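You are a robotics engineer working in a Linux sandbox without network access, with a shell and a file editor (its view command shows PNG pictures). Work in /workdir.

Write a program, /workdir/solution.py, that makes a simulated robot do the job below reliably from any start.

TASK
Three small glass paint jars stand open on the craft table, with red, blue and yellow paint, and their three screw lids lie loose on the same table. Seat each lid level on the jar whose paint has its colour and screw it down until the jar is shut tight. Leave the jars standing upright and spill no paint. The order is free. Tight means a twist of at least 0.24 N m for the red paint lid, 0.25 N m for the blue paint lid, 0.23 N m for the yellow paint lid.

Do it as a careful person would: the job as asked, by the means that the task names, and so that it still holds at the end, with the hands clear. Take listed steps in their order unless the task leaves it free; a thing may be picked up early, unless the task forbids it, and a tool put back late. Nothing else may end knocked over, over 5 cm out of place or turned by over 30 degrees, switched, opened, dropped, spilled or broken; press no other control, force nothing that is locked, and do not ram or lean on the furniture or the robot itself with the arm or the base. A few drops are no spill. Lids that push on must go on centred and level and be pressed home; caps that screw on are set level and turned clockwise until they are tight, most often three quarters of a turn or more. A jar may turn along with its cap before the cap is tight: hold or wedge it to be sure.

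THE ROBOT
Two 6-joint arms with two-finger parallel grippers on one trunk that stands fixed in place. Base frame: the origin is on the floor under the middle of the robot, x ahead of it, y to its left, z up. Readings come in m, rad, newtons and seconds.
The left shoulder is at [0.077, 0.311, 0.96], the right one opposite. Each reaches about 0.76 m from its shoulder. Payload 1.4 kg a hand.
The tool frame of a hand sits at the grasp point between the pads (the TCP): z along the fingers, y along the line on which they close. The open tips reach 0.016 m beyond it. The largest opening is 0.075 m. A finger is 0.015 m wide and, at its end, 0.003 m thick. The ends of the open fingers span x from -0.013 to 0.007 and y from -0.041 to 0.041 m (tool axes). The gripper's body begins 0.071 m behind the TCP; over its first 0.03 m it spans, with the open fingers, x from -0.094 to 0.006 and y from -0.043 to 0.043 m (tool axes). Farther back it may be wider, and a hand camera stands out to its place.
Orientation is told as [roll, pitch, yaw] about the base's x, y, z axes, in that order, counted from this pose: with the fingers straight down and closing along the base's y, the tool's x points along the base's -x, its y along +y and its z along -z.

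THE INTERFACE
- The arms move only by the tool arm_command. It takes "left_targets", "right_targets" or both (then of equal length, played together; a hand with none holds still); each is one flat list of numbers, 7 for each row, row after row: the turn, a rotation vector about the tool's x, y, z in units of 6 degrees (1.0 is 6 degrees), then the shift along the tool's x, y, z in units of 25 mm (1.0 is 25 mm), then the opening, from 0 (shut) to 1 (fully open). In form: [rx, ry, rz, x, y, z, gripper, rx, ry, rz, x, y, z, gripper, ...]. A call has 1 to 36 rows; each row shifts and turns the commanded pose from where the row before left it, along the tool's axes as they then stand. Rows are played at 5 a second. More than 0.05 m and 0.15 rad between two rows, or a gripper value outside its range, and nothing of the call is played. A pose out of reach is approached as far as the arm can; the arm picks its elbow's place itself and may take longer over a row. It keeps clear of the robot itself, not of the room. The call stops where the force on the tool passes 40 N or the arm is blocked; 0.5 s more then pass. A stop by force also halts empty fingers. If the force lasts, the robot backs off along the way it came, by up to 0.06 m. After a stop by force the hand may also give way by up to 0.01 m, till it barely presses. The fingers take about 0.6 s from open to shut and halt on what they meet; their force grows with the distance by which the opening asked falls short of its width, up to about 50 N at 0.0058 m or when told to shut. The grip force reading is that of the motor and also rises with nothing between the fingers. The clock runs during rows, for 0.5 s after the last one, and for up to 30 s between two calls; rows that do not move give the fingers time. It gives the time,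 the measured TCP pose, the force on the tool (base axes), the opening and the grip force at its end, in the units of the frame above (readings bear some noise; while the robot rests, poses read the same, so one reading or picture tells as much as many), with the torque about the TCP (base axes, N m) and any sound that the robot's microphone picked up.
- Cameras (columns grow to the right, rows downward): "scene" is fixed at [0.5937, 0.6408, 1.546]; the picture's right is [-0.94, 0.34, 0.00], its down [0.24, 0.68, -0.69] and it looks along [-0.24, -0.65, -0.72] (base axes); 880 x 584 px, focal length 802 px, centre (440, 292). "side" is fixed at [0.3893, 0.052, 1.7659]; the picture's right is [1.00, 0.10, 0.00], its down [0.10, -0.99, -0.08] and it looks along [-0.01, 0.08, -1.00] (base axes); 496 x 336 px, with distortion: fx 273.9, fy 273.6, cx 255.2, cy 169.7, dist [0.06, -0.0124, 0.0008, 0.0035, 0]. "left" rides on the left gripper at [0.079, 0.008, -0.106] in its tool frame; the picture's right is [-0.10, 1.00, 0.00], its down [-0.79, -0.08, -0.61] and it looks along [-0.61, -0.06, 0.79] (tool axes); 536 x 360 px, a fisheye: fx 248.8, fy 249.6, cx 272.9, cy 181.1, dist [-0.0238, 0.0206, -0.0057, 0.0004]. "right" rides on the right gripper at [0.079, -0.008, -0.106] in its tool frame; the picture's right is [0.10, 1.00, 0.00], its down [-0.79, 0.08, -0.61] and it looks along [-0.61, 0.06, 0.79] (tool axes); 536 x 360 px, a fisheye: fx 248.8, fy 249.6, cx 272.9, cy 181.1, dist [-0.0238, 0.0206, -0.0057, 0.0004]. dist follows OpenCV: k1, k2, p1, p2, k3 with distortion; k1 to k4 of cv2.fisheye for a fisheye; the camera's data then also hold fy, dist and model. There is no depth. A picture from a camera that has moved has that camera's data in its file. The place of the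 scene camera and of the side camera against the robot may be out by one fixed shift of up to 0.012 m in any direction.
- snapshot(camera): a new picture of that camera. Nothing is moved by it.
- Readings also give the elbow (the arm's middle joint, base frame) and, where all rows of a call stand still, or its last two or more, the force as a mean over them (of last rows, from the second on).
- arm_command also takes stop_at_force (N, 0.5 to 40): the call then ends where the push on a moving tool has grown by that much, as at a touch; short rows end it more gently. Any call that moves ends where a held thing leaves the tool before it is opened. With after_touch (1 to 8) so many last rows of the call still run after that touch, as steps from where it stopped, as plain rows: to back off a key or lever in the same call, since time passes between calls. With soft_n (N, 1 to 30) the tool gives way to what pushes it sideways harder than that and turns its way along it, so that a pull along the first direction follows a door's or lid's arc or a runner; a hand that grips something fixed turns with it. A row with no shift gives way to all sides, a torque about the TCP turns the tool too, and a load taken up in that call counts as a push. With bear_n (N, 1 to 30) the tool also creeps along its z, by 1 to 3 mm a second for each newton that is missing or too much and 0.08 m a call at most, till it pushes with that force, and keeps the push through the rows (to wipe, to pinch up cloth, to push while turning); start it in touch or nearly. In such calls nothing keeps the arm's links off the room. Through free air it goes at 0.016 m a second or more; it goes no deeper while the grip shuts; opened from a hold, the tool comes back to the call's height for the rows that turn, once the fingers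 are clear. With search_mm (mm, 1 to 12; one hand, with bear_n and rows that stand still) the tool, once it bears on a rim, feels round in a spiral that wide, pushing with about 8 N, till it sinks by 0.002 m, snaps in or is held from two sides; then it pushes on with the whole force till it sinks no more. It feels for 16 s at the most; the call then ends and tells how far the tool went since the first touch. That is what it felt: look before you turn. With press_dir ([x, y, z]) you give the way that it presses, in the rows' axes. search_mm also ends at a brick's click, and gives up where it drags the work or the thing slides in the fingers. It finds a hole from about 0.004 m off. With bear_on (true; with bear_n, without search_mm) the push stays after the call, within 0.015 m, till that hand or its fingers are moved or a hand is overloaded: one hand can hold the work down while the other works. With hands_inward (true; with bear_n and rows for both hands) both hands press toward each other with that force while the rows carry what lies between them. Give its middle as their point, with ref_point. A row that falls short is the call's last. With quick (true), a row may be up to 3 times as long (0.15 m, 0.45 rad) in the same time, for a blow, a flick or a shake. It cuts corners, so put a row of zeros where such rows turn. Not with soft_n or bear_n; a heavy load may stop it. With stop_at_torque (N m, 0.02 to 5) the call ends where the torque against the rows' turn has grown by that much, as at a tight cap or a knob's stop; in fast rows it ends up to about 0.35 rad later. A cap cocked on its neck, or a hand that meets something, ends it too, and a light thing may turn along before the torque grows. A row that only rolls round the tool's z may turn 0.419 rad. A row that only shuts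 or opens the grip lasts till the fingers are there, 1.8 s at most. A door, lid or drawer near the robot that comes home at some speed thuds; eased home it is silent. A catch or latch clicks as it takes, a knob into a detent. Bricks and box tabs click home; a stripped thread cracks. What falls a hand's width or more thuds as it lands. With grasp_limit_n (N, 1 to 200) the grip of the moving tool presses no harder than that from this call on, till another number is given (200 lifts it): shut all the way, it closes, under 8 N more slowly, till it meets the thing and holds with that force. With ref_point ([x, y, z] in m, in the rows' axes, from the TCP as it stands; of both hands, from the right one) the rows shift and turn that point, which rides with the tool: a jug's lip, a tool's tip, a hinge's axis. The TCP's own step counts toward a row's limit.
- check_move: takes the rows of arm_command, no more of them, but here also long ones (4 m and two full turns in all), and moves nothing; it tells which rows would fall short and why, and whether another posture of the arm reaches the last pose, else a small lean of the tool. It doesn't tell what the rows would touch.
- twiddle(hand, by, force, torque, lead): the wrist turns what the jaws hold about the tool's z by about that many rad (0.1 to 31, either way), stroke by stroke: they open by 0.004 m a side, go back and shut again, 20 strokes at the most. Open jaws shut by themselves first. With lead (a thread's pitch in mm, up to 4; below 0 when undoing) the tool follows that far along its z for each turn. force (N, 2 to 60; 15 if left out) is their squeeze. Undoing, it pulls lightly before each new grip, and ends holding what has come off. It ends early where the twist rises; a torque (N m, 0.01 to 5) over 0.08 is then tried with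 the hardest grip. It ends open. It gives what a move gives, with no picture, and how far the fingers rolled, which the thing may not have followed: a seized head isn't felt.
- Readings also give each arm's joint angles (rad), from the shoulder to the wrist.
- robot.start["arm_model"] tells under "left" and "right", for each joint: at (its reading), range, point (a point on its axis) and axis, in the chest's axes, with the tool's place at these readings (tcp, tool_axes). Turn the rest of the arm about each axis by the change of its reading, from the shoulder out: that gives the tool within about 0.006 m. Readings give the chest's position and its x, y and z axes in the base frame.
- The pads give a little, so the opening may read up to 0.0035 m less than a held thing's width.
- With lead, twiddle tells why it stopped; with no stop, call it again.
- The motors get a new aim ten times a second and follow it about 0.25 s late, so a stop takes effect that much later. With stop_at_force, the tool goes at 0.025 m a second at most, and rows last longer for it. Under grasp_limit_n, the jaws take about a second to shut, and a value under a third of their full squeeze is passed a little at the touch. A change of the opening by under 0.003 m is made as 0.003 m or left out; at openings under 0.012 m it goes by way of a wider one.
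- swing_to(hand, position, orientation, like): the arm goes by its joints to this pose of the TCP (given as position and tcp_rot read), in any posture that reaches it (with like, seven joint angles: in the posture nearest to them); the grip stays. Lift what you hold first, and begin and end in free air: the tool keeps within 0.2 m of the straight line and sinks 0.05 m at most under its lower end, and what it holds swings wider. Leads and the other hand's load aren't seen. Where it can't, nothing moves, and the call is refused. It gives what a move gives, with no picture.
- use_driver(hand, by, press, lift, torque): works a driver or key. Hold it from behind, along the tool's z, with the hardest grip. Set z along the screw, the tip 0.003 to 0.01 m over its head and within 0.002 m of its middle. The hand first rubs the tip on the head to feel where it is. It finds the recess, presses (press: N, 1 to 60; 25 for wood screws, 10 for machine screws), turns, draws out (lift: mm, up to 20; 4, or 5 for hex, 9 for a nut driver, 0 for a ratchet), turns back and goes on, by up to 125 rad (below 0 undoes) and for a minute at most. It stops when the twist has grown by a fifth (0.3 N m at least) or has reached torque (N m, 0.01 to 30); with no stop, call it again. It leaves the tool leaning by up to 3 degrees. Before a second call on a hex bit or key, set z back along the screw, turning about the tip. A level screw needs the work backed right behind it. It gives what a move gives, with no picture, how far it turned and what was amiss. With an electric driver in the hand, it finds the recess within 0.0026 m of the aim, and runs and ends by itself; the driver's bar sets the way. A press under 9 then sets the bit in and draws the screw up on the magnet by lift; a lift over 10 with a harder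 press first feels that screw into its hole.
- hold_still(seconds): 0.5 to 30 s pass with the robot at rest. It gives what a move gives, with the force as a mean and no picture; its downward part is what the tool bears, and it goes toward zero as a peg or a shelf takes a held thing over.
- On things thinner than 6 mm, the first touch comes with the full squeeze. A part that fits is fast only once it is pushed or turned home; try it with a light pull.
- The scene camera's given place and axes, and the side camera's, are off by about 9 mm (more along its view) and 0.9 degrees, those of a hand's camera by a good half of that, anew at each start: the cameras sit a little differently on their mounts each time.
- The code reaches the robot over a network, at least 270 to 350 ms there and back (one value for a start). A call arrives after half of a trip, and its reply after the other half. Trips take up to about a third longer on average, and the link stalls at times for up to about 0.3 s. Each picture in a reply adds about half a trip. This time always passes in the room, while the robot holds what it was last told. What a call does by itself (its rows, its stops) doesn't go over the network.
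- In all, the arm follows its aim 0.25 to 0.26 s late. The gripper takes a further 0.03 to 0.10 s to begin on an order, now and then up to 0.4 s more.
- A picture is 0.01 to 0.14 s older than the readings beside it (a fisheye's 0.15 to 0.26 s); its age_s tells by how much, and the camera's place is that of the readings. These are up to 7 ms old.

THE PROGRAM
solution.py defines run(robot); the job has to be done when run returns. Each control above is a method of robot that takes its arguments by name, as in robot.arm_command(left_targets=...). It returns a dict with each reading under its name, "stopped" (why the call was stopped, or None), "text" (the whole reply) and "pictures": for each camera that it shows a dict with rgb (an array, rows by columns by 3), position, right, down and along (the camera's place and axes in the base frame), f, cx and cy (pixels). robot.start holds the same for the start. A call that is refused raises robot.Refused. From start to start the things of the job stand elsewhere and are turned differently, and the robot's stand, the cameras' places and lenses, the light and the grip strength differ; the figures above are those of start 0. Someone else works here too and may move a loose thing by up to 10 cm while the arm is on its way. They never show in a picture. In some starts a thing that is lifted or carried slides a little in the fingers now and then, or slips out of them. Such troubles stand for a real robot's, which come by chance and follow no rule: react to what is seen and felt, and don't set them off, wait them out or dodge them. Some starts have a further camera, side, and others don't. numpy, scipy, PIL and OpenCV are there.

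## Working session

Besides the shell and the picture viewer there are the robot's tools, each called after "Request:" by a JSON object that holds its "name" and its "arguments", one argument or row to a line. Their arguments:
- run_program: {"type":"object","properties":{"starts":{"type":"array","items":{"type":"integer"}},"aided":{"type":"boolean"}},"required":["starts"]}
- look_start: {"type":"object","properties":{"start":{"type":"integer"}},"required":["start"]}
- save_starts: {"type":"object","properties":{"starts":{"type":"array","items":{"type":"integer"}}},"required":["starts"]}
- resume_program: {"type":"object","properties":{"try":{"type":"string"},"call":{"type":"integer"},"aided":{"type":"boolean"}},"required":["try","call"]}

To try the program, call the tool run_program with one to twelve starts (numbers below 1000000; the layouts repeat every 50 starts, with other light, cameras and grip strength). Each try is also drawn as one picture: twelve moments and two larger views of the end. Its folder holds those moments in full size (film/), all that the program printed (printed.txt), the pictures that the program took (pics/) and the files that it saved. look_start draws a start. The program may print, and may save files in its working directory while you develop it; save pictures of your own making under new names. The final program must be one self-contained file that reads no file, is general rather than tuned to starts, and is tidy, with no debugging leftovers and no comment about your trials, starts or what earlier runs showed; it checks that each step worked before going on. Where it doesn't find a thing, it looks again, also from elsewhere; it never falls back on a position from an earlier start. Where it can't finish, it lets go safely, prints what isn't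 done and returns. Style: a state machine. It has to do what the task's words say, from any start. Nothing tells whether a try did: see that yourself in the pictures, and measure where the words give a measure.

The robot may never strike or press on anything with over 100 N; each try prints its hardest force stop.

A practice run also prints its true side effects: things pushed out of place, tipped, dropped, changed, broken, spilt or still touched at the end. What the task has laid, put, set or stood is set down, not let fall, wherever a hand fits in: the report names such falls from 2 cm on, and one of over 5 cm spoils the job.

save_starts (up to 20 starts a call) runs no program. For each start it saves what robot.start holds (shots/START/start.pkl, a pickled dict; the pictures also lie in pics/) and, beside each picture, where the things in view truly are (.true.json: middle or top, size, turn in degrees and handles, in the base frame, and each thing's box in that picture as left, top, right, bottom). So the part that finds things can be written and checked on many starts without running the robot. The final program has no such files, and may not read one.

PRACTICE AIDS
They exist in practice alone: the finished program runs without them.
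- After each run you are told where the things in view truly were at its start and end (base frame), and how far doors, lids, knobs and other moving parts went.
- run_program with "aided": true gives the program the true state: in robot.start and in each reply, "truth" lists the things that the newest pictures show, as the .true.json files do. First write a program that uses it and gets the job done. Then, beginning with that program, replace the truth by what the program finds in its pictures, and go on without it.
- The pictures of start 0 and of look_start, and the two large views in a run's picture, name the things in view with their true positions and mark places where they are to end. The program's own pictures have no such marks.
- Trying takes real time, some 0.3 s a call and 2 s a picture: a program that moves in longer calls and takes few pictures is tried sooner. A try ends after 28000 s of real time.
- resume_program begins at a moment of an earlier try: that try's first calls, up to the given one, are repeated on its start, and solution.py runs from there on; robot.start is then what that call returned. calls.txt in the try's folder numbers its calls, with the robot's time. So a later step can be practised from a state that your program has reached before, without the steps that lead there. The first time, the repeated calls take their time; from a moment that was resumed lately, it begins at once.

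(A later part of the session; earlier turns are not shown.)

```bash
cd /workdir; cat shots/1/pics/*.true.json; echo; cat > common.py <<'E'
import json,pickle,glob
import numpy as np
def load(s):
    d=pickle.load(open(f'/workdir/shots/{s}/start.pkl','rb'))
    th={}
    for f in sorted(glob.glob(f'/workdir/shots/{s}/pics/*.true.json')):
        for t in json.load(open(f))['things']:
            if 'size' in t or t['name'] not in th: th[t['name']]=t
    return d,th
E
python3 -c "
from common import *
for s in range(40):
    d,th=load(s)
    print(s, 'side' in d['pictures'], d['left_position'], d['right_position'], d['chest position'], d['pictures']['scene']['position'], d['pictures']['scene']['f'])
    print('    ',' | '.join(n.replace(' paint','')+' '+str(th[n].get('centre',th[n].get('top'))) for n in sorted(th)), set(tuple(t.get('size',())) for t in th.values()))
"
```

```text
{"time_s": 0.0, "things": [{"name": "red paint jar", "centre": [0.494, 0.091, 0.794], "size": [0.052, 0.052, 0.068], "yaw": -89.0, "tilt": 0, "foot_top_z": [0.76, 0.828], "box": [102, 200, 137, 241]}, {"name": "blue paint jar", "centre": [0.469, -0.138, 0.794], "size": [0.052, 0.052, 0.068], "yaw": -14.0, "tilt": 0, "foot_top_z": [0.76, 0.828], "box": [36, 195, 65, 231]}, {"name": "yellow paint jar", "centre": [0.383, -0.226, 0.794], "size": [0.052, 0.052, 0.068], "yaw": -4.0, "tilt": 0, "foot_top_z": [0.76, 0.828], "box": [4, 171, 30, 203]}, {"name": "yellow paint lid", "centre": [0.46, -0.26, 0.767], "size": [0.044, 0.044, 0.015], "yaw": -90.0, "tilt": 0, "foot_top_z": [0.76, 0.775], "box": [25, 196, 39, 212]}, {"name": "blue paint lid", "centre": [0.41, -0.03, 0.767], "size": [0.044, 0.044, 0.015], "yaw": -90.0, "tilt": 0, "foot_top_z": [0.76, 0.775], "box": [60, 173, 78, 193]}, {"name": "red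 paint lid", "centre": [0.42, 0.12, 0.767], "size": [0.044, 0.044, 0.015], "yaw": -90.0, "tilt": 0, "foot_top_z": [0.76, 0.775], "box": [108, 170, 130, 193]}, {"name": "small paper ring", "centre": [0.691, -0.117, 0.781], "corners": [[0.717, -0.092, 0.782], [0.671, -0.087, 0.785], [0.665, -0.141, 0.785], [0.712, -0.146, 0.782]], "top_z": 0.806, "own_corners": [[0.697, -0.145, 0.762], [0.684, -0.143, 0.76], [0.689, -0.089, 0.76], [0.702, -0.09, 0.762]], "lies_open": 0.34, "box": [88, 255, 113, 276]}]}{"time_s": 0.0, "things": [{"name": "red paint jar", "centre": [0.494, 0.091, 0.794], "size": [0.052, 0.052, 0.068], "yaw": -89.0, "tilt": 0, "foot_top_z": [0.76, 0.828], "box": [407, 178, 442, 218]}, {"name": "blue paint jar", "centre": [0.469, -0.138, 0.794], "size": [0.052, 0.052, 0.068], "yaw": -14.0, "tilt": 0, "foot_top_z": [0.76, 0.828], "box": [298, 149, 332, 199]}, {"name": "yellow paint jar", "centre": [0.383, -0.226, 0.794], "size": [0.052, 0.052, 0.068], "yaw": -4.0, "tilt": 0, "foot_top_z": [0.76, 0.828], "box": [243, 89, 283, 137]}, {"name": "yellow paint lid", "centre": [0.46, -0.26, 0.767], "size": [0.044, 0.044, 0.015], "yaw": -90.0, "tilt": 0, "foot_top_z": [0.76, 0.775], "box": [223, 136, 252, 164]}, {"name": "blue paint lid", "centre": [0.41, -0.03, 0.767], "size": [0.044, 0.044, 0.015], "yaw": -90.0, "tilt": 0, "foot_top_z": [0.76, 0.775], "box": [371, 128, 399, 157]}, {"name": "red paint lid", "centre": [0.42, 0.12, 0.767], "size": [0.044, 0.044, 0.015], "yaw": -90.0, "tilt": 0, "foot_top_z": [0.76, 0.775], "box": [436, 148, 459, 173]}, {"name": "small paper ring", "centre": [0.691, -0.117, 0.781], "corners": [[0.717, -0.092, 0.782], [0.671, -0.087, 0.785], [0.665, -0.141, 0.785], [0.712, -0.146, 0.782]], "top_z": 0.806, "own_corners": [[0.697, -0.145, 0.762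], [0.684, -0.143, 0.76], [0.689, -0.089, 0.76], [0.702, -0.09, 0.762]], "lies_open": 0.34, "box": [284, 238, 315, 263]}]}{"time_s": 0.0, "things": [{"name": "red paint jar", "centre": [0.494, 0.091, 0.794], "size": [0.052, 0.052, 0.068], "yaw": -89.0, "tilt": 0, "foot_top_z": [0.76, 0.828], "box": [307, 460, 357, 530]}, {"name": "blue paint jar", "centre": [0.469, -0.138, 0.794], "size": [0.052, 0.052, 0.068], "yaw": -14.0, "tilt": 0, "foot_top_z": [0.76, 0.828], "box": [282, 319, 325, 378]}, {"name": "yellow paint jar", "centre": [0.383, -0.226, 0.794], "size": [0.052, 0.052, 0.068], "yaw": -4.0, "tilt": 0, "foot_top_z": [0.76, 0.828], "box": [329, 260, 368, 317]}, {"name": "yellow paint lid", "centre": [0.46, -0.26, 0.767], "size": [0.044, 0.044, 0.015], "yaw": -90.0, "tilt": 0, "foot_top_z": [0.76, 0.775], "box": [274, 287, 307, 315]}, {"name": "blue paint lid", "centre": [0.41, -0.03, 0.767], "size": [0.044, 0.044, 0.015], "yaw": -90.0, "tilt": 0, "foot_top_z": [0.76, 0.775], "box": [355, 390, 391, 424]}, {"name": "red paint lid", "centre": [0.42, 0.12, 0.767], "size": [0.044, 0.044, 0.015], "yaw": -90.0, "tilt": 0, "foot_top_z": [0.76, 0.775], "box": [385, 487, 426, 528]}, {"name": "small paper ring", "centre": [0.691, -0.117, 0.781], "corners": [[0.717, -0.092, 0.782], [0.671, -0.087, 0.785], [0.665, -0.141, 0.785], [0.712, -0.146, 0.782]], "top_z": 0.806, "own_corners": [[0.697, -0.145, 0.762], [0.684, -0.143, 0.76], [0.689, -0.089, 0.76], [0.702, -0.09, 0.762]], "lies_open": 0.34, "box": [107, 385, 149, 445]}]}{"time_s": 0.0, "things": [{"name": "red paint jar", "centre": [0.494, 0.091, 0.794], "size": [0.052, 0.052, 0.068], "yaw": -89.0, "tilt": 0, "foot_top_z": [0.76, 0.828], "box": [217, 245, 236, 264]}, {"name": "blue paint jar", "centre": [0.469, -0.138, 0.794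], "size": [0.052, 0.052, 0.068], "yaw": -14.0, "tilt": 0, "foot_top_z": [0.76, 0.828], "box": [190, 175, 208, 194]}, {"name": "yellow paint jar", "centre": [0.383, -0.226, 0.794], "size": [0.052, 0.052, 0.068], "yaw": -4.0, "tilt": 0, "foot_top_z": [0.76, 0.828], "box": [202, 139, 219, 157]}, {"name": "yellow paint lid", "centre": [0.46, -0.26, 0.767], "size": [0.044, 0.044, 0.015], "yaw": -90.0, "tilt": 0, "foot_top_z": [0.76, 0.775], "box": [177, 144, 192, 158]}, {"name": "blue paint lid", "centre": [0.41, -0.03, 0.767], "size": [0.044, 0.044, 0.015], "yaw": -90.0, "tilt": 0, "foot_top_z": [0.76, 0.775], "box": [225, 199, 240, 214]}, {"name": "red paint lid", "centre": [0.42, 0.12, 0.767], "size": [0.044, 0.044, 0.015], "yaw": -90.0, "tilt": 0, "foot_top_z": [0.76, 0.775], "box": [245, 244, 261, 259]}, {"name": "small paper ring", "centre": [0.691, -0.117, 0.781], "corners": [[0.717, -0.092, 0.782], [0.671, -0.087, 0.785], [0.665, -0.141, 0.785], [0.712, -0.146, 0.782]], "top_z": 0.806, "own_corners": [[0.697, -0.145, 0.762], [0.684, -0.143, 0.76], [0.689, -0.089, 0.76], [0.702, -0.09, 0.762]], "lies_open": 0.34, "box": [124, 213, 145, 237]}]}
0 True [0.2655, 0.4624, 1.0039] [0.2503, -0.105, 1.0163] [-0.0001, -0.0001, 0.9601] [0.5937 0.6408 1.546 ] 802.3
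     blue jar [0.539, -0.087, 0.794] | blue lid [0.46, 0.02, 0.767] | red jar [0.559, 0.23, 0.794] | red lid [0.47, 0.17, 0.767] | yellow jar [0.403, -0.156, 0.794] | yellow lid [0.51, -0.21, 0.767] {(0.052, 0.052, 0.068), (0.044, 0.044, 0.015)}
1 True [0.2894, 0.4248, 0.9822] [0.3298, -0.2158, 0.9843] [0.0002, -0.0001, 0.9601] [0.5486 0.6193 1.5276] 802.3
     blue jar [0.469, -0.138, 0.794] | blue lid [0.41, -0.03, 0.767] | red jar [0.494, 0.091, 0.794] | red lid [0.42, 0.12, 0.767] | small paper ring [0.691, -0.117, 0.781] | yellow jar [0.383, -0.226, 0.794] | yellow lid [0.46, -0.26, 0.767] {(), (0.052, 0.052, 0.068), (0.044, 0.044, 0.015)}
2 True [0.2544, 0.4756, 1.0044] [0.3004, -0.1426, 0.9844] [-0.0001, -0.0001, 0.96] [ 0.767  -0.2154  1.5669] 802.3
     blue jar [0.474, 0.033, 0.794] | blue lid [0.41, 0.02, 0.767] | red jar [0.515, 0.202, 0.794] | red lid [0.42, 0.17, 0.767] | small paper ring [0.691, -0.067, 0.781] | yellow jar [0.407, -0.115, 0.794] | yellow lid [0.46, -0.21, 0.767] {(), (0.052, 0.052, 0.068), (0.044, 0.044, 0.015)}
3 True [0.2569, 0.4657, 1.0087] [0.2461, -0.1156, 1.0247] [0.0001, -0.0003, 0.9601] [ 0.4363 -0.354   1.6122] 725.5
     blue jar [0.498, -0.046, 0.794] | blue lid [0.46, 0.02, 0.767] | red jar [0.56, 0.225, 0.794] | red lid [0.47, 0.17, 0.767] | yellow jar [0.379, -0.113, 0.794] | yellow lid [0.51, -0.21, 0.767] {(0.052, 0.052, 0.068), (0.044, 0.044, 0.015)}
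4 True [0.2676, 0.4536, 0.9831] [0.3009, -0.1422, 0.9843] [0.0001, 0.0001, 0.9599] [0.4085 0.5836 1.6213] 802.3
     blue jar [0.484, -0.123, 0.794] | blue lid [0.41, 0.02, 0.767] | red jar [0.498, 0.172, 0.794] | red lid [0.42, 0.17, 0.767] | small paper ring [0.691, -0.067, 0.781] | yellow jar [0.319, -0.113, 0.794] | yellow lid [0.46, -0.21, 0.767] {(), (0.052, 0.052, 0.068), (0.044, 0.044, 0.015)}
5 True [0.2758, 0.4469, 0.9834] [0.2924, -0.1604, 0.9843] [-0.0001, -0.0, 0.96] [0.8419 0.5448 1.3965] 802.3
     blue jar [0.455, -0.135, 0.794] | blue lid [0.41, 0.02, 0.767] | red jar [0.506, 0.176, 0.794] | red lid [0.42, 0.17, 0.767] | yellow jar [0.385, -0.19, 0.794] | yellow lid [0.46, -0.21, 0.767] {(0.052, 0.052, 0.068), (0.044, 0.044, 0.015)}
6 True [0.3297, 0.2146, 0.9846] [0.2616, -0.0788, 1.0164] [-0.0001, -0.0001, 0.96] [ 0.4938 -0.3711  1.5498] 792.6
     blue jar [0.485, -0.051, 0.794] | blue lid [0.41, 0.07, 0.767] | red jar [0.52, 0.217, 0.794] | red lid [0.42, 0.22, 0.767] | yellow jar [0.319, -0.07, 0.794] | yellow lid [0.46, -0.16, 0.767] {(0.052, 0.052, 0.068), (0.044, 0.044, 0.015)}
7 True [0.2462, 0.4832, 1.0097] [0.3108, -0.1191, 0.9849] [0.0, -0.0001, 0.9601] [0.9712 0.5079 1.3537] 785.9
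     blue jar [0.568, 0.002, 0.794] | blue lid [0.46, 0.07, 0.767] | red jar [0.545, 0.266, 0.794] | red lid [0.47, 0.22, 0.767] | yellow jar [0.381, -0.114, 0.794] | yellow lid [0.51, -0.16, 0.767] {(0.052, 0.052, 0.068), (0.044, 0.044, 0.015)}
8 True [0.3029, 0.1424, 0.9847] [0.2987, -0.1445, 0.9838] [0.0001, -0.0, 0.9601] [0.7411 0.2218 1.5142] 667.9
     blue jar [0.542, 0.028, 0.794] | blue lid [0.46, 0.02, 0.767] | red jar [0.571, 0.107, 0.794] | red lid [0.47, 0.17, 0.767] | yellow jar [0.403, -0.191, 0.794] | yellow lid [0.51, -0.21, 0.767] {(0.052, 0.052, 0.068), (0.044, 0.044, 0.015)}
9 True [0.2629, 0.4601, 1.0165] [0.2585, -0.0842, 1.0098] [0.0, -0.0, 0.9599] [0.9198 0.3184 1.5181] 802.3
     blue jar [0.528, 0.038, 0.794] | blue lid [0.46, 0.02, 0.767] | red jar [0.42, 0.085, 0.794] | red lid [0.47, 0.17, 0.767] | yellow jar [0.539, -0.128, 0.794] | yellow lid [0.51, -0.21, 0.767] {(0.052, 0.052, 0.068), (0.044, 0.044, 0.015)}
10 True [0.3115, 0.1171, 0.9849] [0.2913, -0.1629, 0.9842] [-0.0001, 0.0001, 0.9598] [ 0.6737 -0.4538  1.5039] 711.0
     blue jar [0.618, -0.122, 0.794] | blue lid [0.51, -0.03, 0.767] | red jar [0.623, 0.107, 0.794] | red lid [0.52, 0.12, 0.767] | yellow jar [0.51, -0.11, 0.794] | yellow lid [0.56, -0.26, 0.767] {(0.052, 0.052, 0.068), (0.044, 0.044, 0.015)}
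11 True [0.27, 0.4526, 0.9829] [0.2466, -0.1175, 1.0324] [-0.0, -0.0, 0.9598] [ 0.8434 -0.2949  1.5219] 798.8
     blue jar [0.606, -0.013, 0.794] | blue lid [0.51, 0.02, 0.767] | red jar [0.523, 0.099, 0.794] | red lid [0.52, 0.17, 0.767] | yellow jar [0.483, -0.199, 0.794] | yellow lid [0.56, -0.21, 0.767] {(0.052, 0.052, 0.068), (0.044, 0.044, 0.015)}
12 True [0.3042, 0.1343, 1.0086] [0.317, -0.1055, 0.9845] [-0.0001, -0.0001, 0.9599] [ 0.6552 -0.5968  1.2956] 802.3
     blue jar [0.59, 0.001, 0.794] | blue lid [0.51, 0.02, 0.767] | red jar [0.62, 0.147, 0.794] | red lid [0.52, 0.17, 0.767] | yellow jar [0.581, -0.136, 0.794] | yellow lid [0.56, -0.21, 0.767] {(0.052, 0.052, 0.068), (0.044, 0.044, 0.015)}
13 True [0.2677, 0.4613, 0.9838] [0.3086, -0.1265, 0.9843] [0.0, 0.0001, 0.96] [ 0.6892 -0.4304  1.4548] 742.9
     blue jar [0.574, -0.028, 0.794] | blue lid [0.46, 0.02, 0.767] | red jar [0.551, 0.154, 0.794] | red lid [0.47, 0.17, 0.767] | yellow jar [0.391, -0.156, 0.794] | yellow lid [0.51, -0.21, 0.767] {(0.052, 0.052, 0.068), (0.044, 0.044, 0.015)}
14 True [0.2633, 0.0735, 0.9845] [0.3034, -0.148, 0.9875] [0.0001, -0.0, 0.96] [ 0.3534 -0.7442  1.7147] 802.3
     blue jar [0.543, -0.108, 0.794] | blue lid [0.46, 0.02, 0.767] | red jar [0.555, -0.011, 0.794] | red lid [0.47, 0.17, 0.767] | yellow jar [0.395, -0.117, 0.794] | yellow lid [0.51, -0.21, 0.767] {(0.052, 0.052, 0.068), (0.044, 0.044, 0.015)}
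15 True [0.2948, 0.1567, 0.9845] [0.2462, -0.1129, 1.0214] [0.0, -0.0001, 0.9602] [ 0.6912 -0.4012  1.4738] 720.4
     blue jar [0.614, 0.056, 0.794] | blue lid [0.51, 0.02, 0.767] | red jar [0.462, 0.094, 0.794] | red lid [0.52, 0.17, 0.767] | yellow jar [0.439, -0.146, 0.794] | yellow lid [0.56, -0.21, 0.767] {(0.052, 0.052, 0.068), (0.044, 0.044, 0.015)}
16 True [0.2597, 0.466, 0.9833] [0.2983, -0.1499, 0.9848] [0.0003, -0.0, 0.9601] [0.4435 0.6343 1.5785] 802.3
     blue jar [0.491, 0.009, 0.794] | blue lid [0.41, 0.02, 0.767] | red jar [0.513, 0.186, 0.794] | red lid [0.42, 0.17, 0.767] | small paper ring [0.691, -0.067, 0.781] | yellow jar [0.383, -0.147, 0.794] | yellow lid [0.46, -0.21, 0.767] {(), (0.052, 0.052, 0.068), (0.044, 0.044, 0.015)}
17 True [0.2678, 0.4577, 0.9831] [0.3155, -0.109, 0.9847] [-0.0001, -0.0001, 0.96] [ 0.6164 -0.4253  1.5197] 729.9
     blue jar [0.6, -0.11, 0.794] | blue lid [0.51, 0.02, 0.767] | red jar [0.62, 0.157, 0.794] | red lid [0.52, 0.17, 0.767] | yellow jar [0.455, -0.11, 0.794] | yellow lid [0.56, -0.21, 0.767] {(0.052, 0.052, 0.068), (0.044, 0.044, 0.015)}
18 True [0.277, 0.4422, 1.0221] [0.2982, -0.1445, 0.9844] [0.0001, 0.0001, 0.9599] [0.9044 0.3067 1.5485] 802.3
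     blue jar [0.433, -0.124, 0.794] | blue lid [0.46, -0.03, 0.767] | red jar [0.569, 0.03, 0.794] | red lid [0.47, 0.12, 0.767] | yellow jar [0.352, -0.02, 0.794] | yellow lid [0.51, -0.26, 0.767] {(0.052, 0.052, 0.068), (0.044, 0.044, 0.015)}
19 True [0.2652, 0.4563, 0.9817] [0.291, -0.1623, 0.9842] [-0.0001, 0.0, 0.96] [1.0101 0.3696 1.3991] 751.8
     blue jar [0.556, -0.045, 0.794] | blue lid [0.46, -0.03, 0.767] | red jar [0.542, 0.091, 0.794] | red lid [0.47, 0.12, 0.767] | yellow jar [0.384, -0.025, 0.794] | yellow lid [0.51, -0.26, 0.767] {(0.052, 0.052, 0.068), (0.044, 0.044, 0.015)}
20 True [0.2893, 0.4218, 0.9823] [0.3047, -0.2491, 0.9842] [-0.0001, -0.0002, 0.9598] [0.6401 0.6422 1.4909] 802.3
     blue jar [0.503, -0.162, 0.794] | blue lid [0.46, -0.03, 0.767] | red jar [0.496, 0.041, 0.794] | red lid [0.47, 0.12, 0.767] | yellow jar [0.416, -0.198, 0.794] | yellow lid [0.51, -0.26, 0.767] {(0.052, 0.052, 0.068), (0.044, 0.044, 0.015)}
21 True [0.252, 0.4753, 0.9827] [0.307, -0.1306, 1.0128] [-0.0001, 0.0001, 0.96] [ 0.9938 -0.1354  1.4068] 802.3
     blue jar [0.573, -0.077, 0.794] | blue lid [0.46, 0.02, 0.767] | red jar [0.542, 0.167, 0.794] | red lid [0.47, 0.17, 0.767] | yellow jar [0.381, 0.055, 0.794] | yellow lid [0.51, -0.21, 0.767] {(0.052, 0.052, 0.068), (0.044, 0.044, 0.015)}
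22 True [0.2933, 0.157, 1.0104] [0.2668, -0.0582, 0.9847] [0.0001, -0.0001, 0.96] [ 0.829  -0.0783  1.4164] 784.5
     blue jar [0.514, 0.044, 0.794] | blue lid [0.41, 0.07, 0.767] | red jar [0.455, 0.14, 0.794] | red lid [0.42, 0.22, 0.767] | yellow jar [0.333, -0.017, 0.794] | yellow lid [0.46, -0.16, 0.767] {(0.052, 0.052, 0.068), (0.044, 0.044, 0.015)}
23 True [0.2594, 0.4654, 1.0301] [0.2498, -0.1088, 1.0314] [-0.0, -0.0, 0.9598] [ 0.4881 -0.355   1.6161] 768.0
     blue jar [0.611, -0.033, 0.794] | blue lid [0.51, 0.02, 0.767] | red jar [0.623, 0.175, 0.794] | yellow jar [0.391, -0.092, 0.794] | yellow lid [0.56, -0.21, 0.767] {(0.052, 0.052, 0.068), (0.044, 0.044, 0.015)}
24 True [0.2665, 0.0618, 1.0156] [0.3292, -0.2167, 0.9846] [0.0001, 0.0002, 0.96] [0.9657 0.2107 1.2893] 802.3
     blue jar [0.528, -0.086, 0.794] | blue lid [0.46, 0.02, 0.767] | red jar [0.57, 0.03, 0.794] | red lid [0.47, 0.17, 0.767] | yellow jar [0.415, -0.199, 0.794] | yellow lid [0.51, -0.21, 0.767] {(0.052, 0.052, 0.068), (0.044, 0.044, 0.015)}
25 True [0.283, 0.4286, 0.9821] [0.2952, -0.1541, 0.9845] [0.0, -0.0, 0.9599] [0.9964 0.4298 1.3507] 782.8
     blue jar [0.547, -0.118, 0.794] | blue lid [0.46, -0.03, 0.767] | red jar [0.568, 0.063, 0.794] | red lid [0.47, 0.12, 0.767] | yellow jar [0.392, -0.203, 0.794] | yellow lid [0.51, -0.26, 0.767] {(0.052, 0.052, 0.068), (0.044, 0.044, 0.015)}
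26 True [0.3028, 0.1375, 0.985] [0.3031, -0.1363, 0.9839] [-0.0, -0.0003, 0.9599] [ 0.818  -0.4013  1.4163] 785.9
     blue jar [0.611, -0.07, 0.794] | blue lid [0.51, 0.02, 0.767] | red jar [0.518, 0.101, 0.794] | red lid [0.52, 0.17, 0.767] | yellow jar [0.517, -0.12, 0.794] | yellow lid [0.56, -0.21, 0.767] {(0.052, 0.052, 0.068), (0.044, 0.044, 0.015)}
27 True [0.2857, 0.429, 0.9829] [0.2945, -0.1551, 0.9848] [0.0001, 0.0003, 0.9602] [ 0.7578 -0.4796  1.4206] 757.0
     blue jar [0.476, -0.169, 0.794] | blue lid [0.46, -0.03, 0.767] | red jar [0.561, 0.161, 0.794] | red lid [0.47, 0.12, 0.767] | yellow jar [0.413, -0.252, 0.794] | yellow lid [0.51, -0.26, 0.767] {(0.052, 0.052, 0.068), (0.044, 0.044, 0.015)}
28 True [0.2395, 0.4878, 1.0292] [0.263, -0.0771, 0.984] [-0.0002, 0.0001, 0.9598] [0.8284 0.4958 1.5498] 802.3
     blue jar [0.598, 0.043, 0.794] | blue lid [0.51, 0.07, 0.767] | red jar [0.593, 0.154, 0.794] | red lid [0.52, 0.22, 0.767] | yellow jar [0.428, 0.06, 0.794] | yellow lid [0.56, -0.16, 0.767] {(0.052, 0.052, 0.068), (0.044, 0.044, 0.015)}
29 True [0.2691, 0.4562, 0.9835] [0.336, -0.2033, 0.9844] [0.0001, -0.0002, 0.9601] [0.6944 0.6231 1.47  ] 802.3
     blue jar [0.473, -0.063, 0.794] | blue lid [0.41, 0.02, 0.767] | glue bottle [0.736, -0.199, 0.772] | paper beak [0.585, -0.465, 0.761] | red jar [0.508, 0.138, 0.794] | red lid [0.42, 0.17, 0.767] | small paper ring [0.691, -0.067, 0.781] | yellow jar [0.408, -0.138, 0.794] | yellow lid [0.46, -0.21, 0.767] {(), (0.052, 0.052, 0.068), (0.024, 0.024, 0.077), (0.044, 0.044, 0.015)}
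30 True [0.2649, 0.461, 0.9834] [0.3007, -0.142, 1.0199] [0.0, -0.0001, 0.9601] [ 0.9396 -0.1272  1.4697] 802.3
     blue jar [0.449, -0.056, 0.794] | blue lid [0.46, 0.02, 0.767] | red jar [0.538, 0.055, 0.794] | red lid [0.47, 0.17, 0.767] | yellow jar [0.377, -0.008, 0.794] | yellow lid [0.51, -0.21, 0.767] {(0.052, 0.052, 0.068), (0.044, 0.044, 0.015)}
31 True [0.3013, 0.147, 1.0212] [0.2404, -0.1279, 1.0339] [0.0001, -0.0001, 0.9599] [0.5869 0.3364 1.5223] 802.3
     blue jar [0.525, -0.119, 0.794] | blue lid [0.46, 0.02, 0.767] | red jar [0.448, 0.095, 0.794] | red lid [0.47, 0.17, 0.767] | yellow jar [0.434, -0.063, 0.794] | yellow lid [0.51, -0.21, 0.767] {(0.052, 0.052, 0.068), (0.044, 0.044, 0.015)}
32 True [0.2836, 0.432, 0.9818] [0.3337, -0.2089, 0.9843] [-0.0002, -0.0001, 0.96] [0.3115 0.601  1.5952] 802.3
     blue jar [0.509, -0.153, 0.794] | blue lid [0.41, -0.03, 0.767] | red jar [0.499, 0.121, 0.794] | red lid [0.42, 0.12, 0.767] | small paper ring [0.691, -0.117, 0.781] | yellow jar [0.372, -0.176, 0.794] | yellow lid [0.46, -0.26, 0.767] {(), (0.052, 0.052, 0.068), (0.044, 0.044, 0.015)}
33 True [0.3372, 0.2023, 0.9849] [0.2639, -0.0726, 0.9845] [0.0002, -0.0002, 0.96] [ 0.753  -0.4332  1.3081] 802.3
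     blue jar [0.552, 0.054, 0.794] | blue lid [0.46, 0.07, 0.767] | red jar [0.468, 0.146, 0.794] | red lid [0.47, 0.22, 0.767] | yellow jar [0.401, -0.031, 0.794] | yellow lid [0.51, -0.16, 0.767] {(0.052, 0.052, 0.068), (0.044, 0.044, 0.015)}
34 True [0.2956, 0.1551, 0.9846] [0.2651, -0.0678, 0.9843] [0.0001, 0.0001, 0.9601] [0.9382 0.0537 1.3781] 739.4
     blue jar [0.531, -0.004, 0.794] | blue lid [0.46, 0.07, 0.767] | red jar [0.57, 0.127, 0.794] | red lid [0.47, 0.22, 0.767] | yellow jar [0.358, 0.109, 0.794] | yellow lid [0.51, -0.16, 0.767] {(0.052, 0.052, 0.068), (0.044, 0.044, 0.015)}
35 True [0.3087, 0.126, 0.9838] [0.2931, -0.159, 1.0044] [0.0001, 0.0001, 0.96] [0.854  0.239  1.3779] 802.3
     blue jar [0.575, -0.068, 0.794] | blue lid [0.46, -0.03, 0.767] | red jar [0.471, 0.048, 0.794] | red lid [0.47, 0.12, 0.767] | yellow jar [0.357, -0.102, 0.794] | yellow lid [0.51, -0.26, 0.767] {(0.052, 0.052, 0.068), (0.044, 0.044, 0.015)}
36 True [0.2793, 0.4371, 0.9827] [0.3015, -0.1501, 1.0167] [-0.0001, 0.0001, 0.9601] [ 0.8126 -0.3889  1.4683] 786.9
     blue jar [0.555, -0.081, 0.794] | blue lid [0.46, -0.03, 0.767] | red jar [0.479, 0.042, 0.794] | red lid [0.47, 0.12, 0.767] | yellow jar [0.435, -0.133, 0.794] | yellow lid [0.51, -0.26, 0.767] {(0.052, 0.052, 0.068), (0.044, 0.044, 0.015)}
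37 True [0.2547, 0.4747, 0.983] [0.3074, -0.1308, 0.9843] [0.0, 0.0, 0.96] [ 0.8322 -0.1408  1.6022] 802.3
     blue jar [0.532, 0.034, 0.794] | blue lid [0.46, -0.03, 0.767] | red jar [0.543, 0.162, 0.794] | red lid [0.47, 0.12, 0.767] | yellow jar [0.383, 0.003, 0.794] | yellow lid [0.51, -0.26, 0.767] {(0.052, 0.052, 0.068), (0.044, 0.044, 0.015)}
38 True [0.2585, 0.47, 0.9833] [0.3137, -0.1106, 0.9847] [0.0, -0.0, 0.9603] [0.5855 0.6699 1.5169] 802.3
     blue jar [0.51, -0.056, 0.794] | blue lid [0.46, 0.02, 0.767] | red jar [0.557, 0.143, 0.794] | red lid [0.47, 0.17, 0.767] | yellow jar [0.386, -0.017, 0.794] | yellow lid [0.51, -0.21, 0.767] {(0.052, 0.052, 0.068), (0.044, 0.044, 0.015)}
39 True [0.2681, 0.4579, 0.982] [0.3088, -0.1259, 0.9831] [-0.0, 0.0001, 0.96] [1.0078 0.4893 1.4069] 796.3
     blue jar [0.602, -0.124, 0.794] | blue lid [0.51, 0.02, 0.767] | red jar [0.603, 0.167, 0.794] | red lid [0.52, 0.17, 0.767] | yellow jar [0.522, -0.107, 0.794] | yellow lid [0.56, -0.21, 0.767] {(0.052, 0.052, 0.068), (0.044, 0.044, 0.015)}
```

```bash
cd /workdir; mkdir -p v; python3 -c "
from common import *
import cv2
for cam,w,h,nc,nr in (('scene',587,389,3,4),('side',496,336,4,3)):
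  for k in range(2):
    ims=[]
    for s in range(k*12,k*12+12):
        d,th=load(s)
        im=cv2.resize(d['pictures'][cam]['rgb'],(w,h),interpolation=cv2.INTER_AREA).copy()
        cv2.putText(im,str(s),(5,25),0,0.8,(255,0,255),2)
        ims.append(im)
    M=np.vstack([np.hstack(ims[r*nc:r*nc+nc]) for r in range(nr)])
    cv2.imwrite(f'v/{cam}{k}.png',M[:,:,::-1])
"
```

```text
(no output)
```

View /workdir/v/scene0.png

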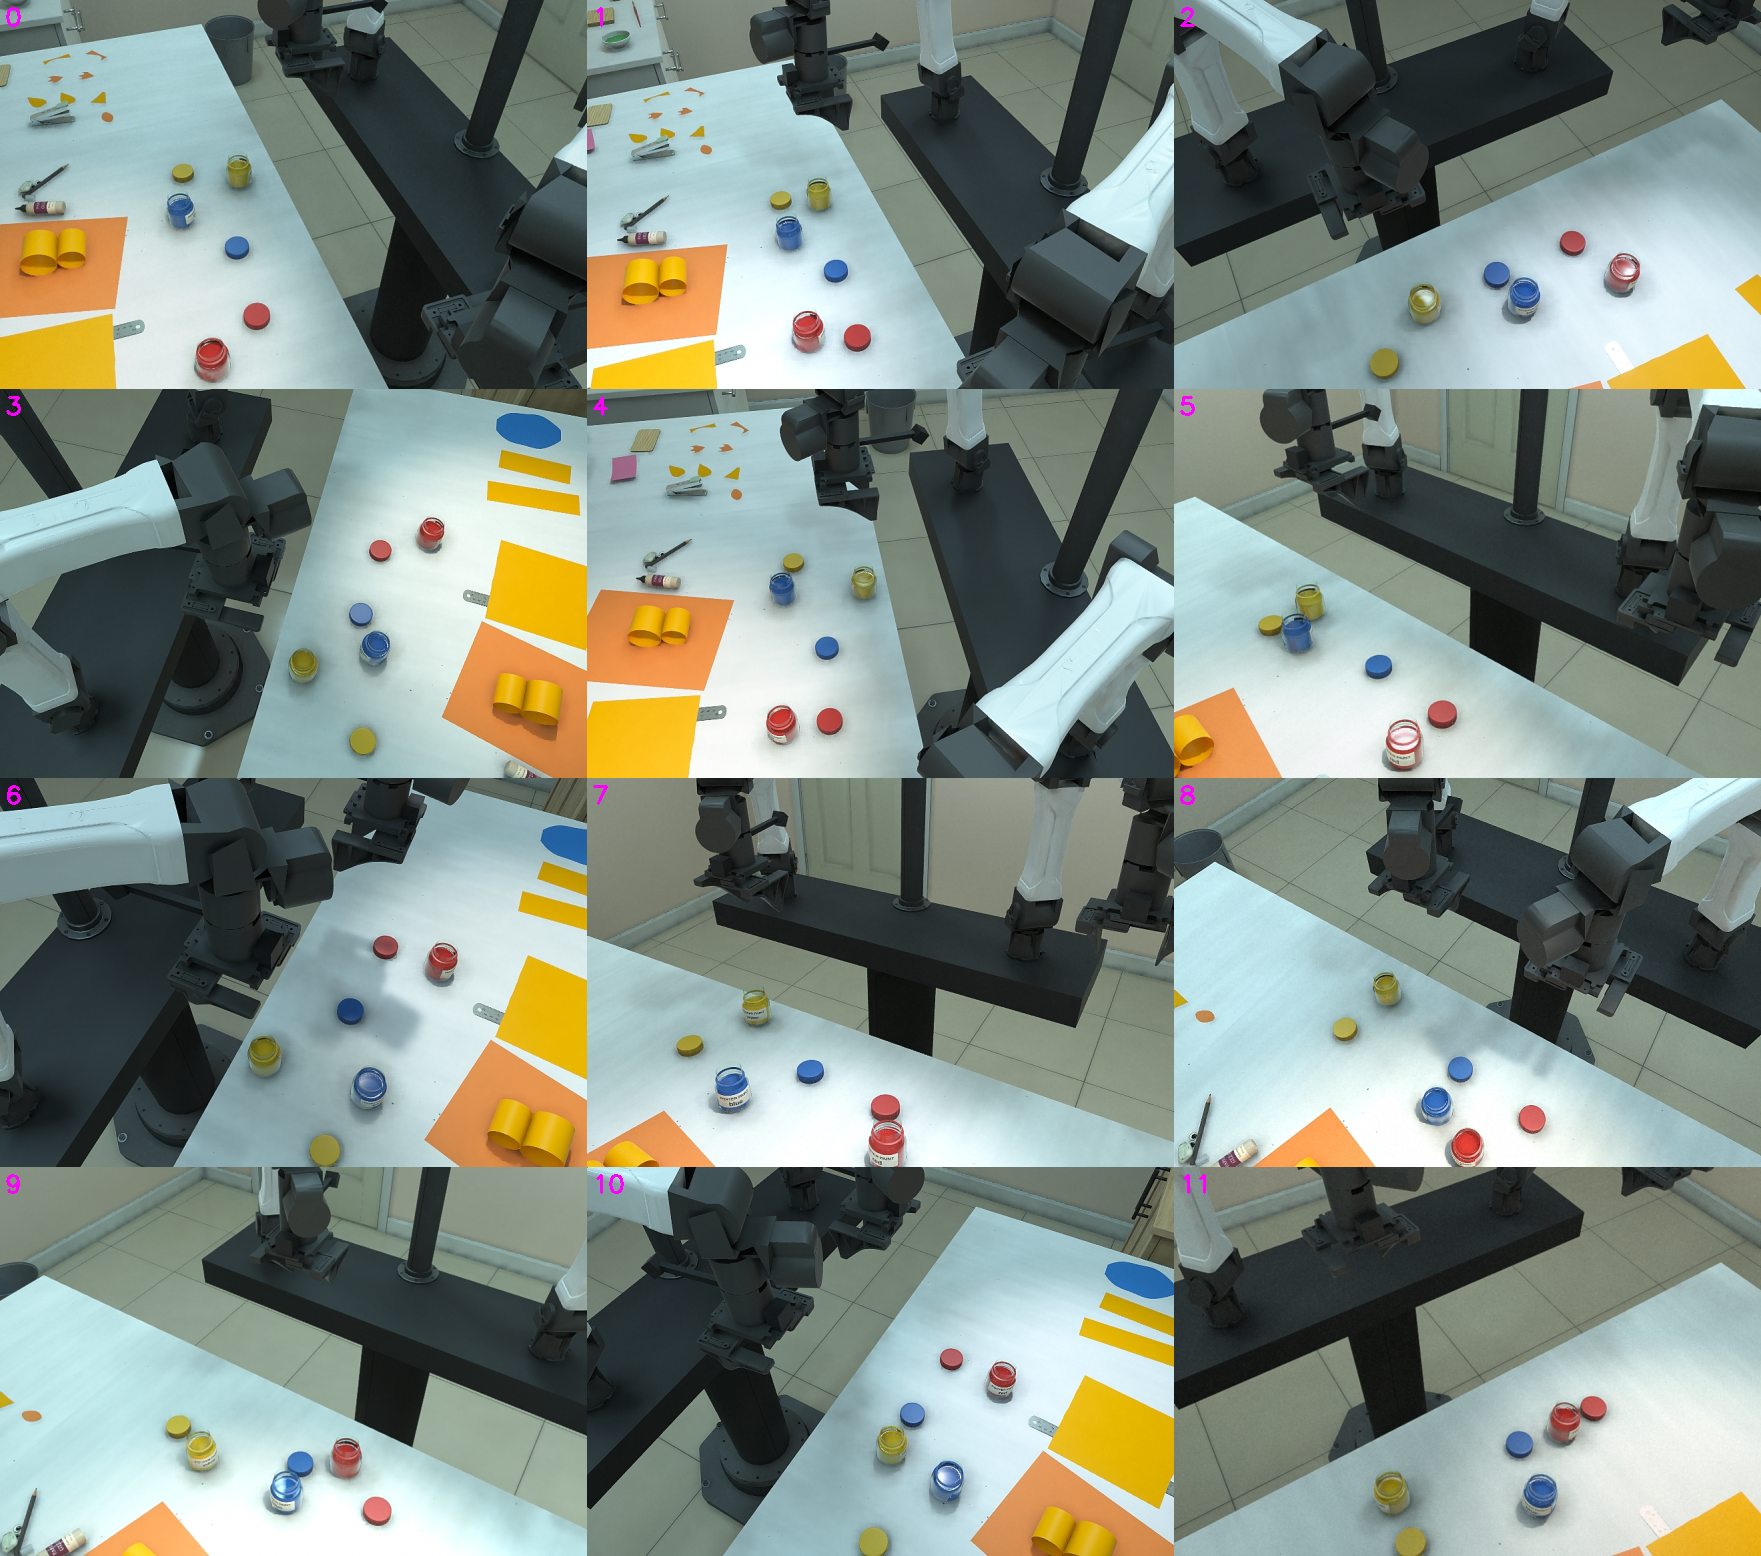

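View /workdir/v/scene1.png

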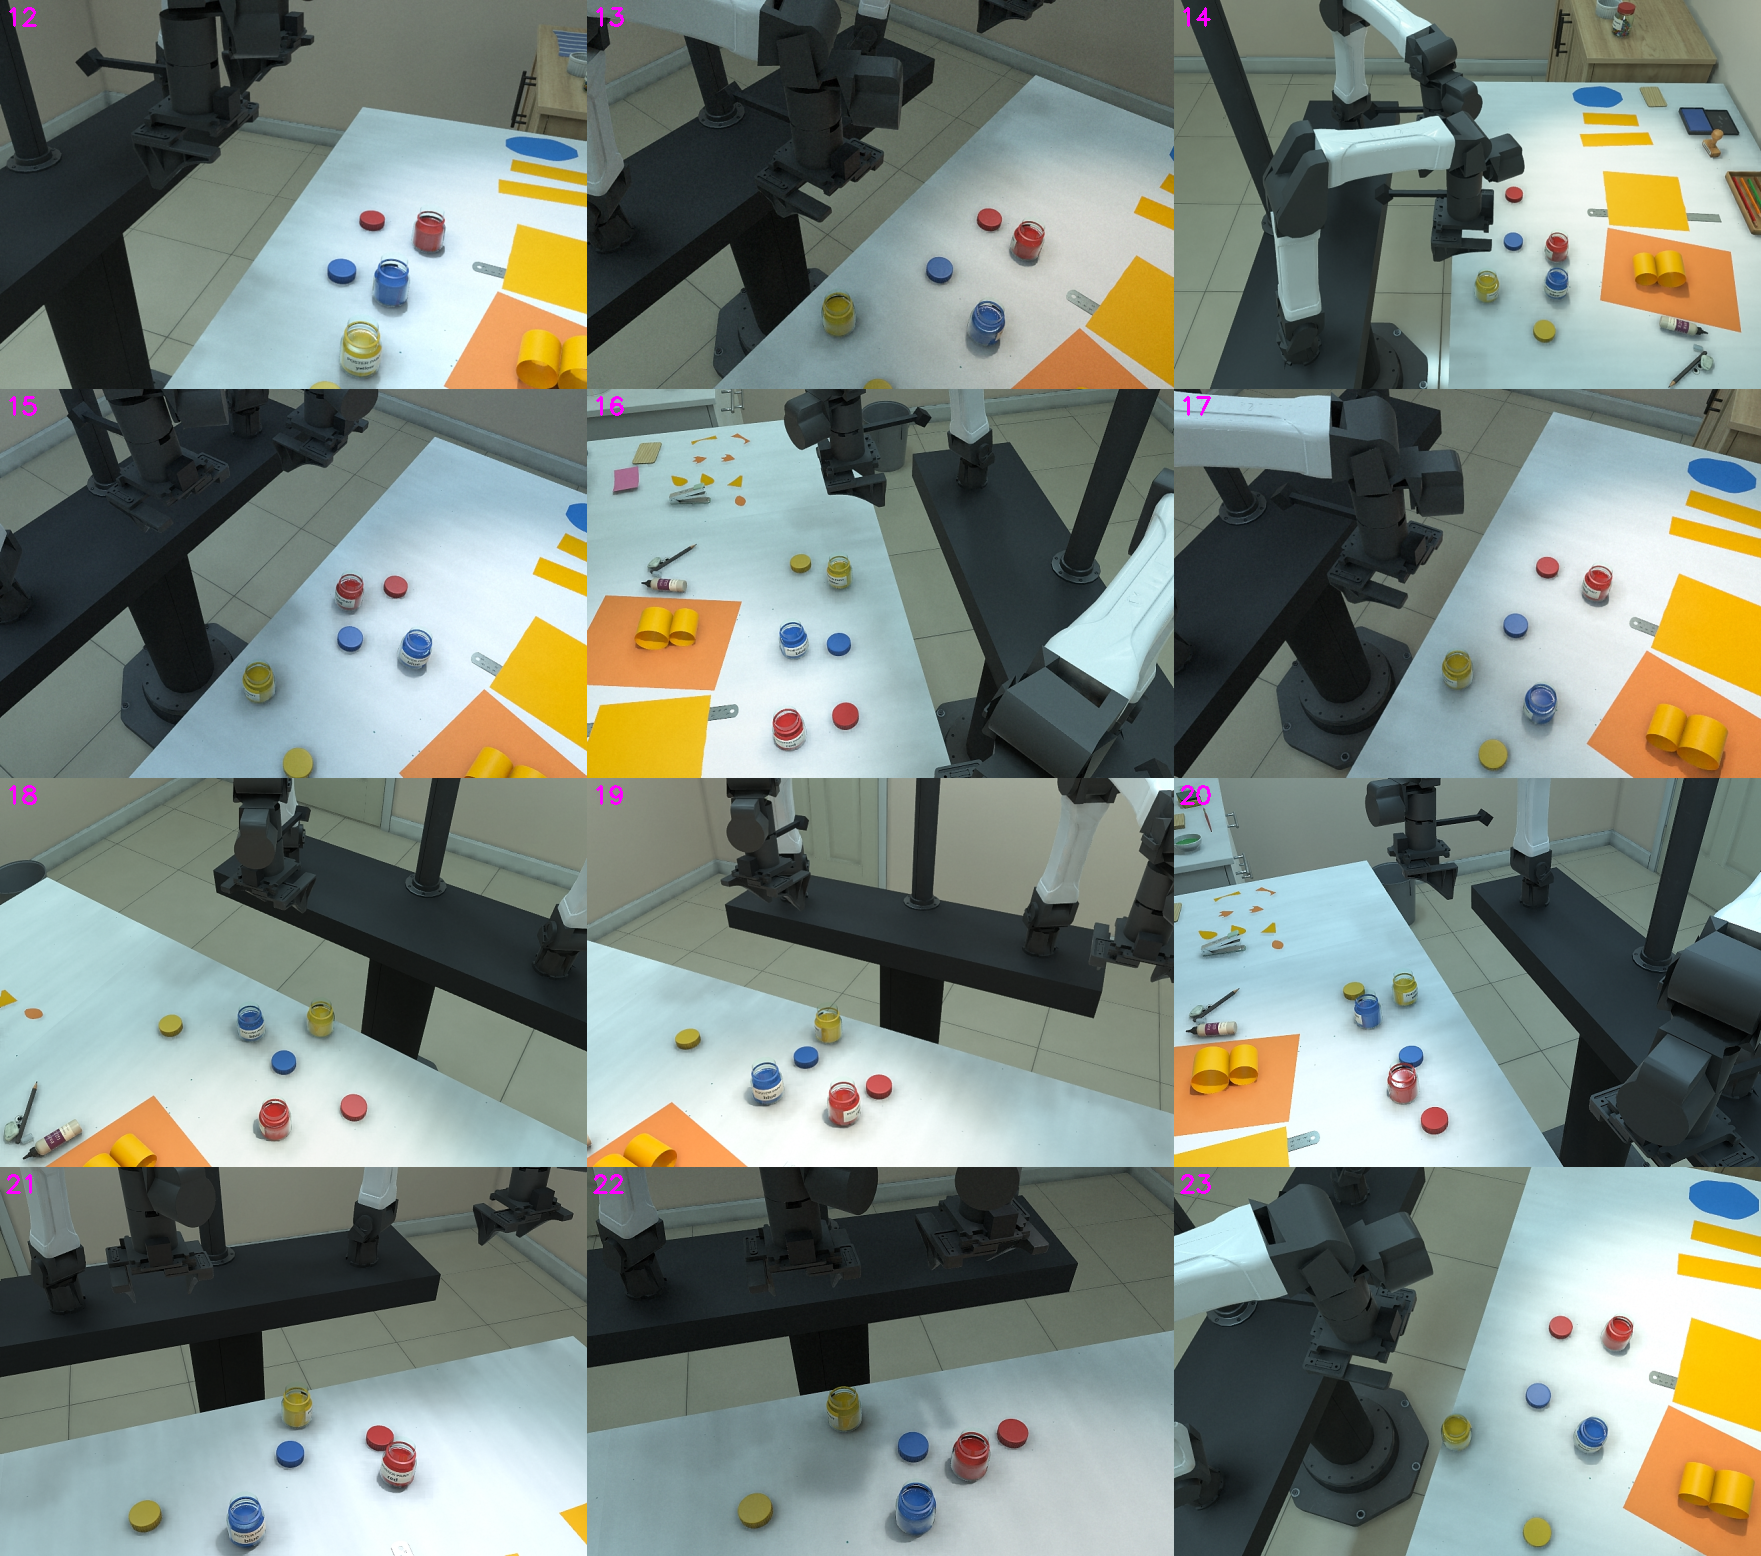

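```bash
cd /workdir; python3 -c "
from common import *
import cv2
ims=[]
for s in (5,7,12,19,21,22,33,24):
    d,th=load(s)
    T=json.load(open(f'shots/{s}/pics/000_scene.true.json'))['things']
    row=[]
    for t in T:
        if 'jar' in t['name']:
            b=t['box']; cx,cy=(b[0]+b[2])//2,(b[1]+b[3])//2
            im=cv2.copyMakeBorder(d['pictures']['scene']['rgb'],60,60,60,60,0)
            c=im[cy+10:cy+110,cx+10:cx+110]
            ims.append(cv2.resize(c,(300,300),interpolation=cv2.INTER_CUBIC))
ims=ims[:20]
M=np.vstack([np.hstack(ims[r*5:r*5+5]) for r in range(4)])
cv2.imwrite('v/jars.png',M[:,:,::-1])
d,th=load(14); 
a=cv2.resize(d['pictures']['scene']['rgb'][0:584,0:600],None,fx=2,fy=2,interpolation=cv2.INTER_CUBIC)
cv2.imwrite('v/a.png',a[:,:,::-1])
d,th=load(1)
a=cv2.resize(d['pictures']['right']['rgb'],None,fx=3,fy=3,interpolation=cv2.INTER_CUBIC)
cv2.imwrite('v/b.png',a[:,:,::-1])
"
```

```text
(no output)
```

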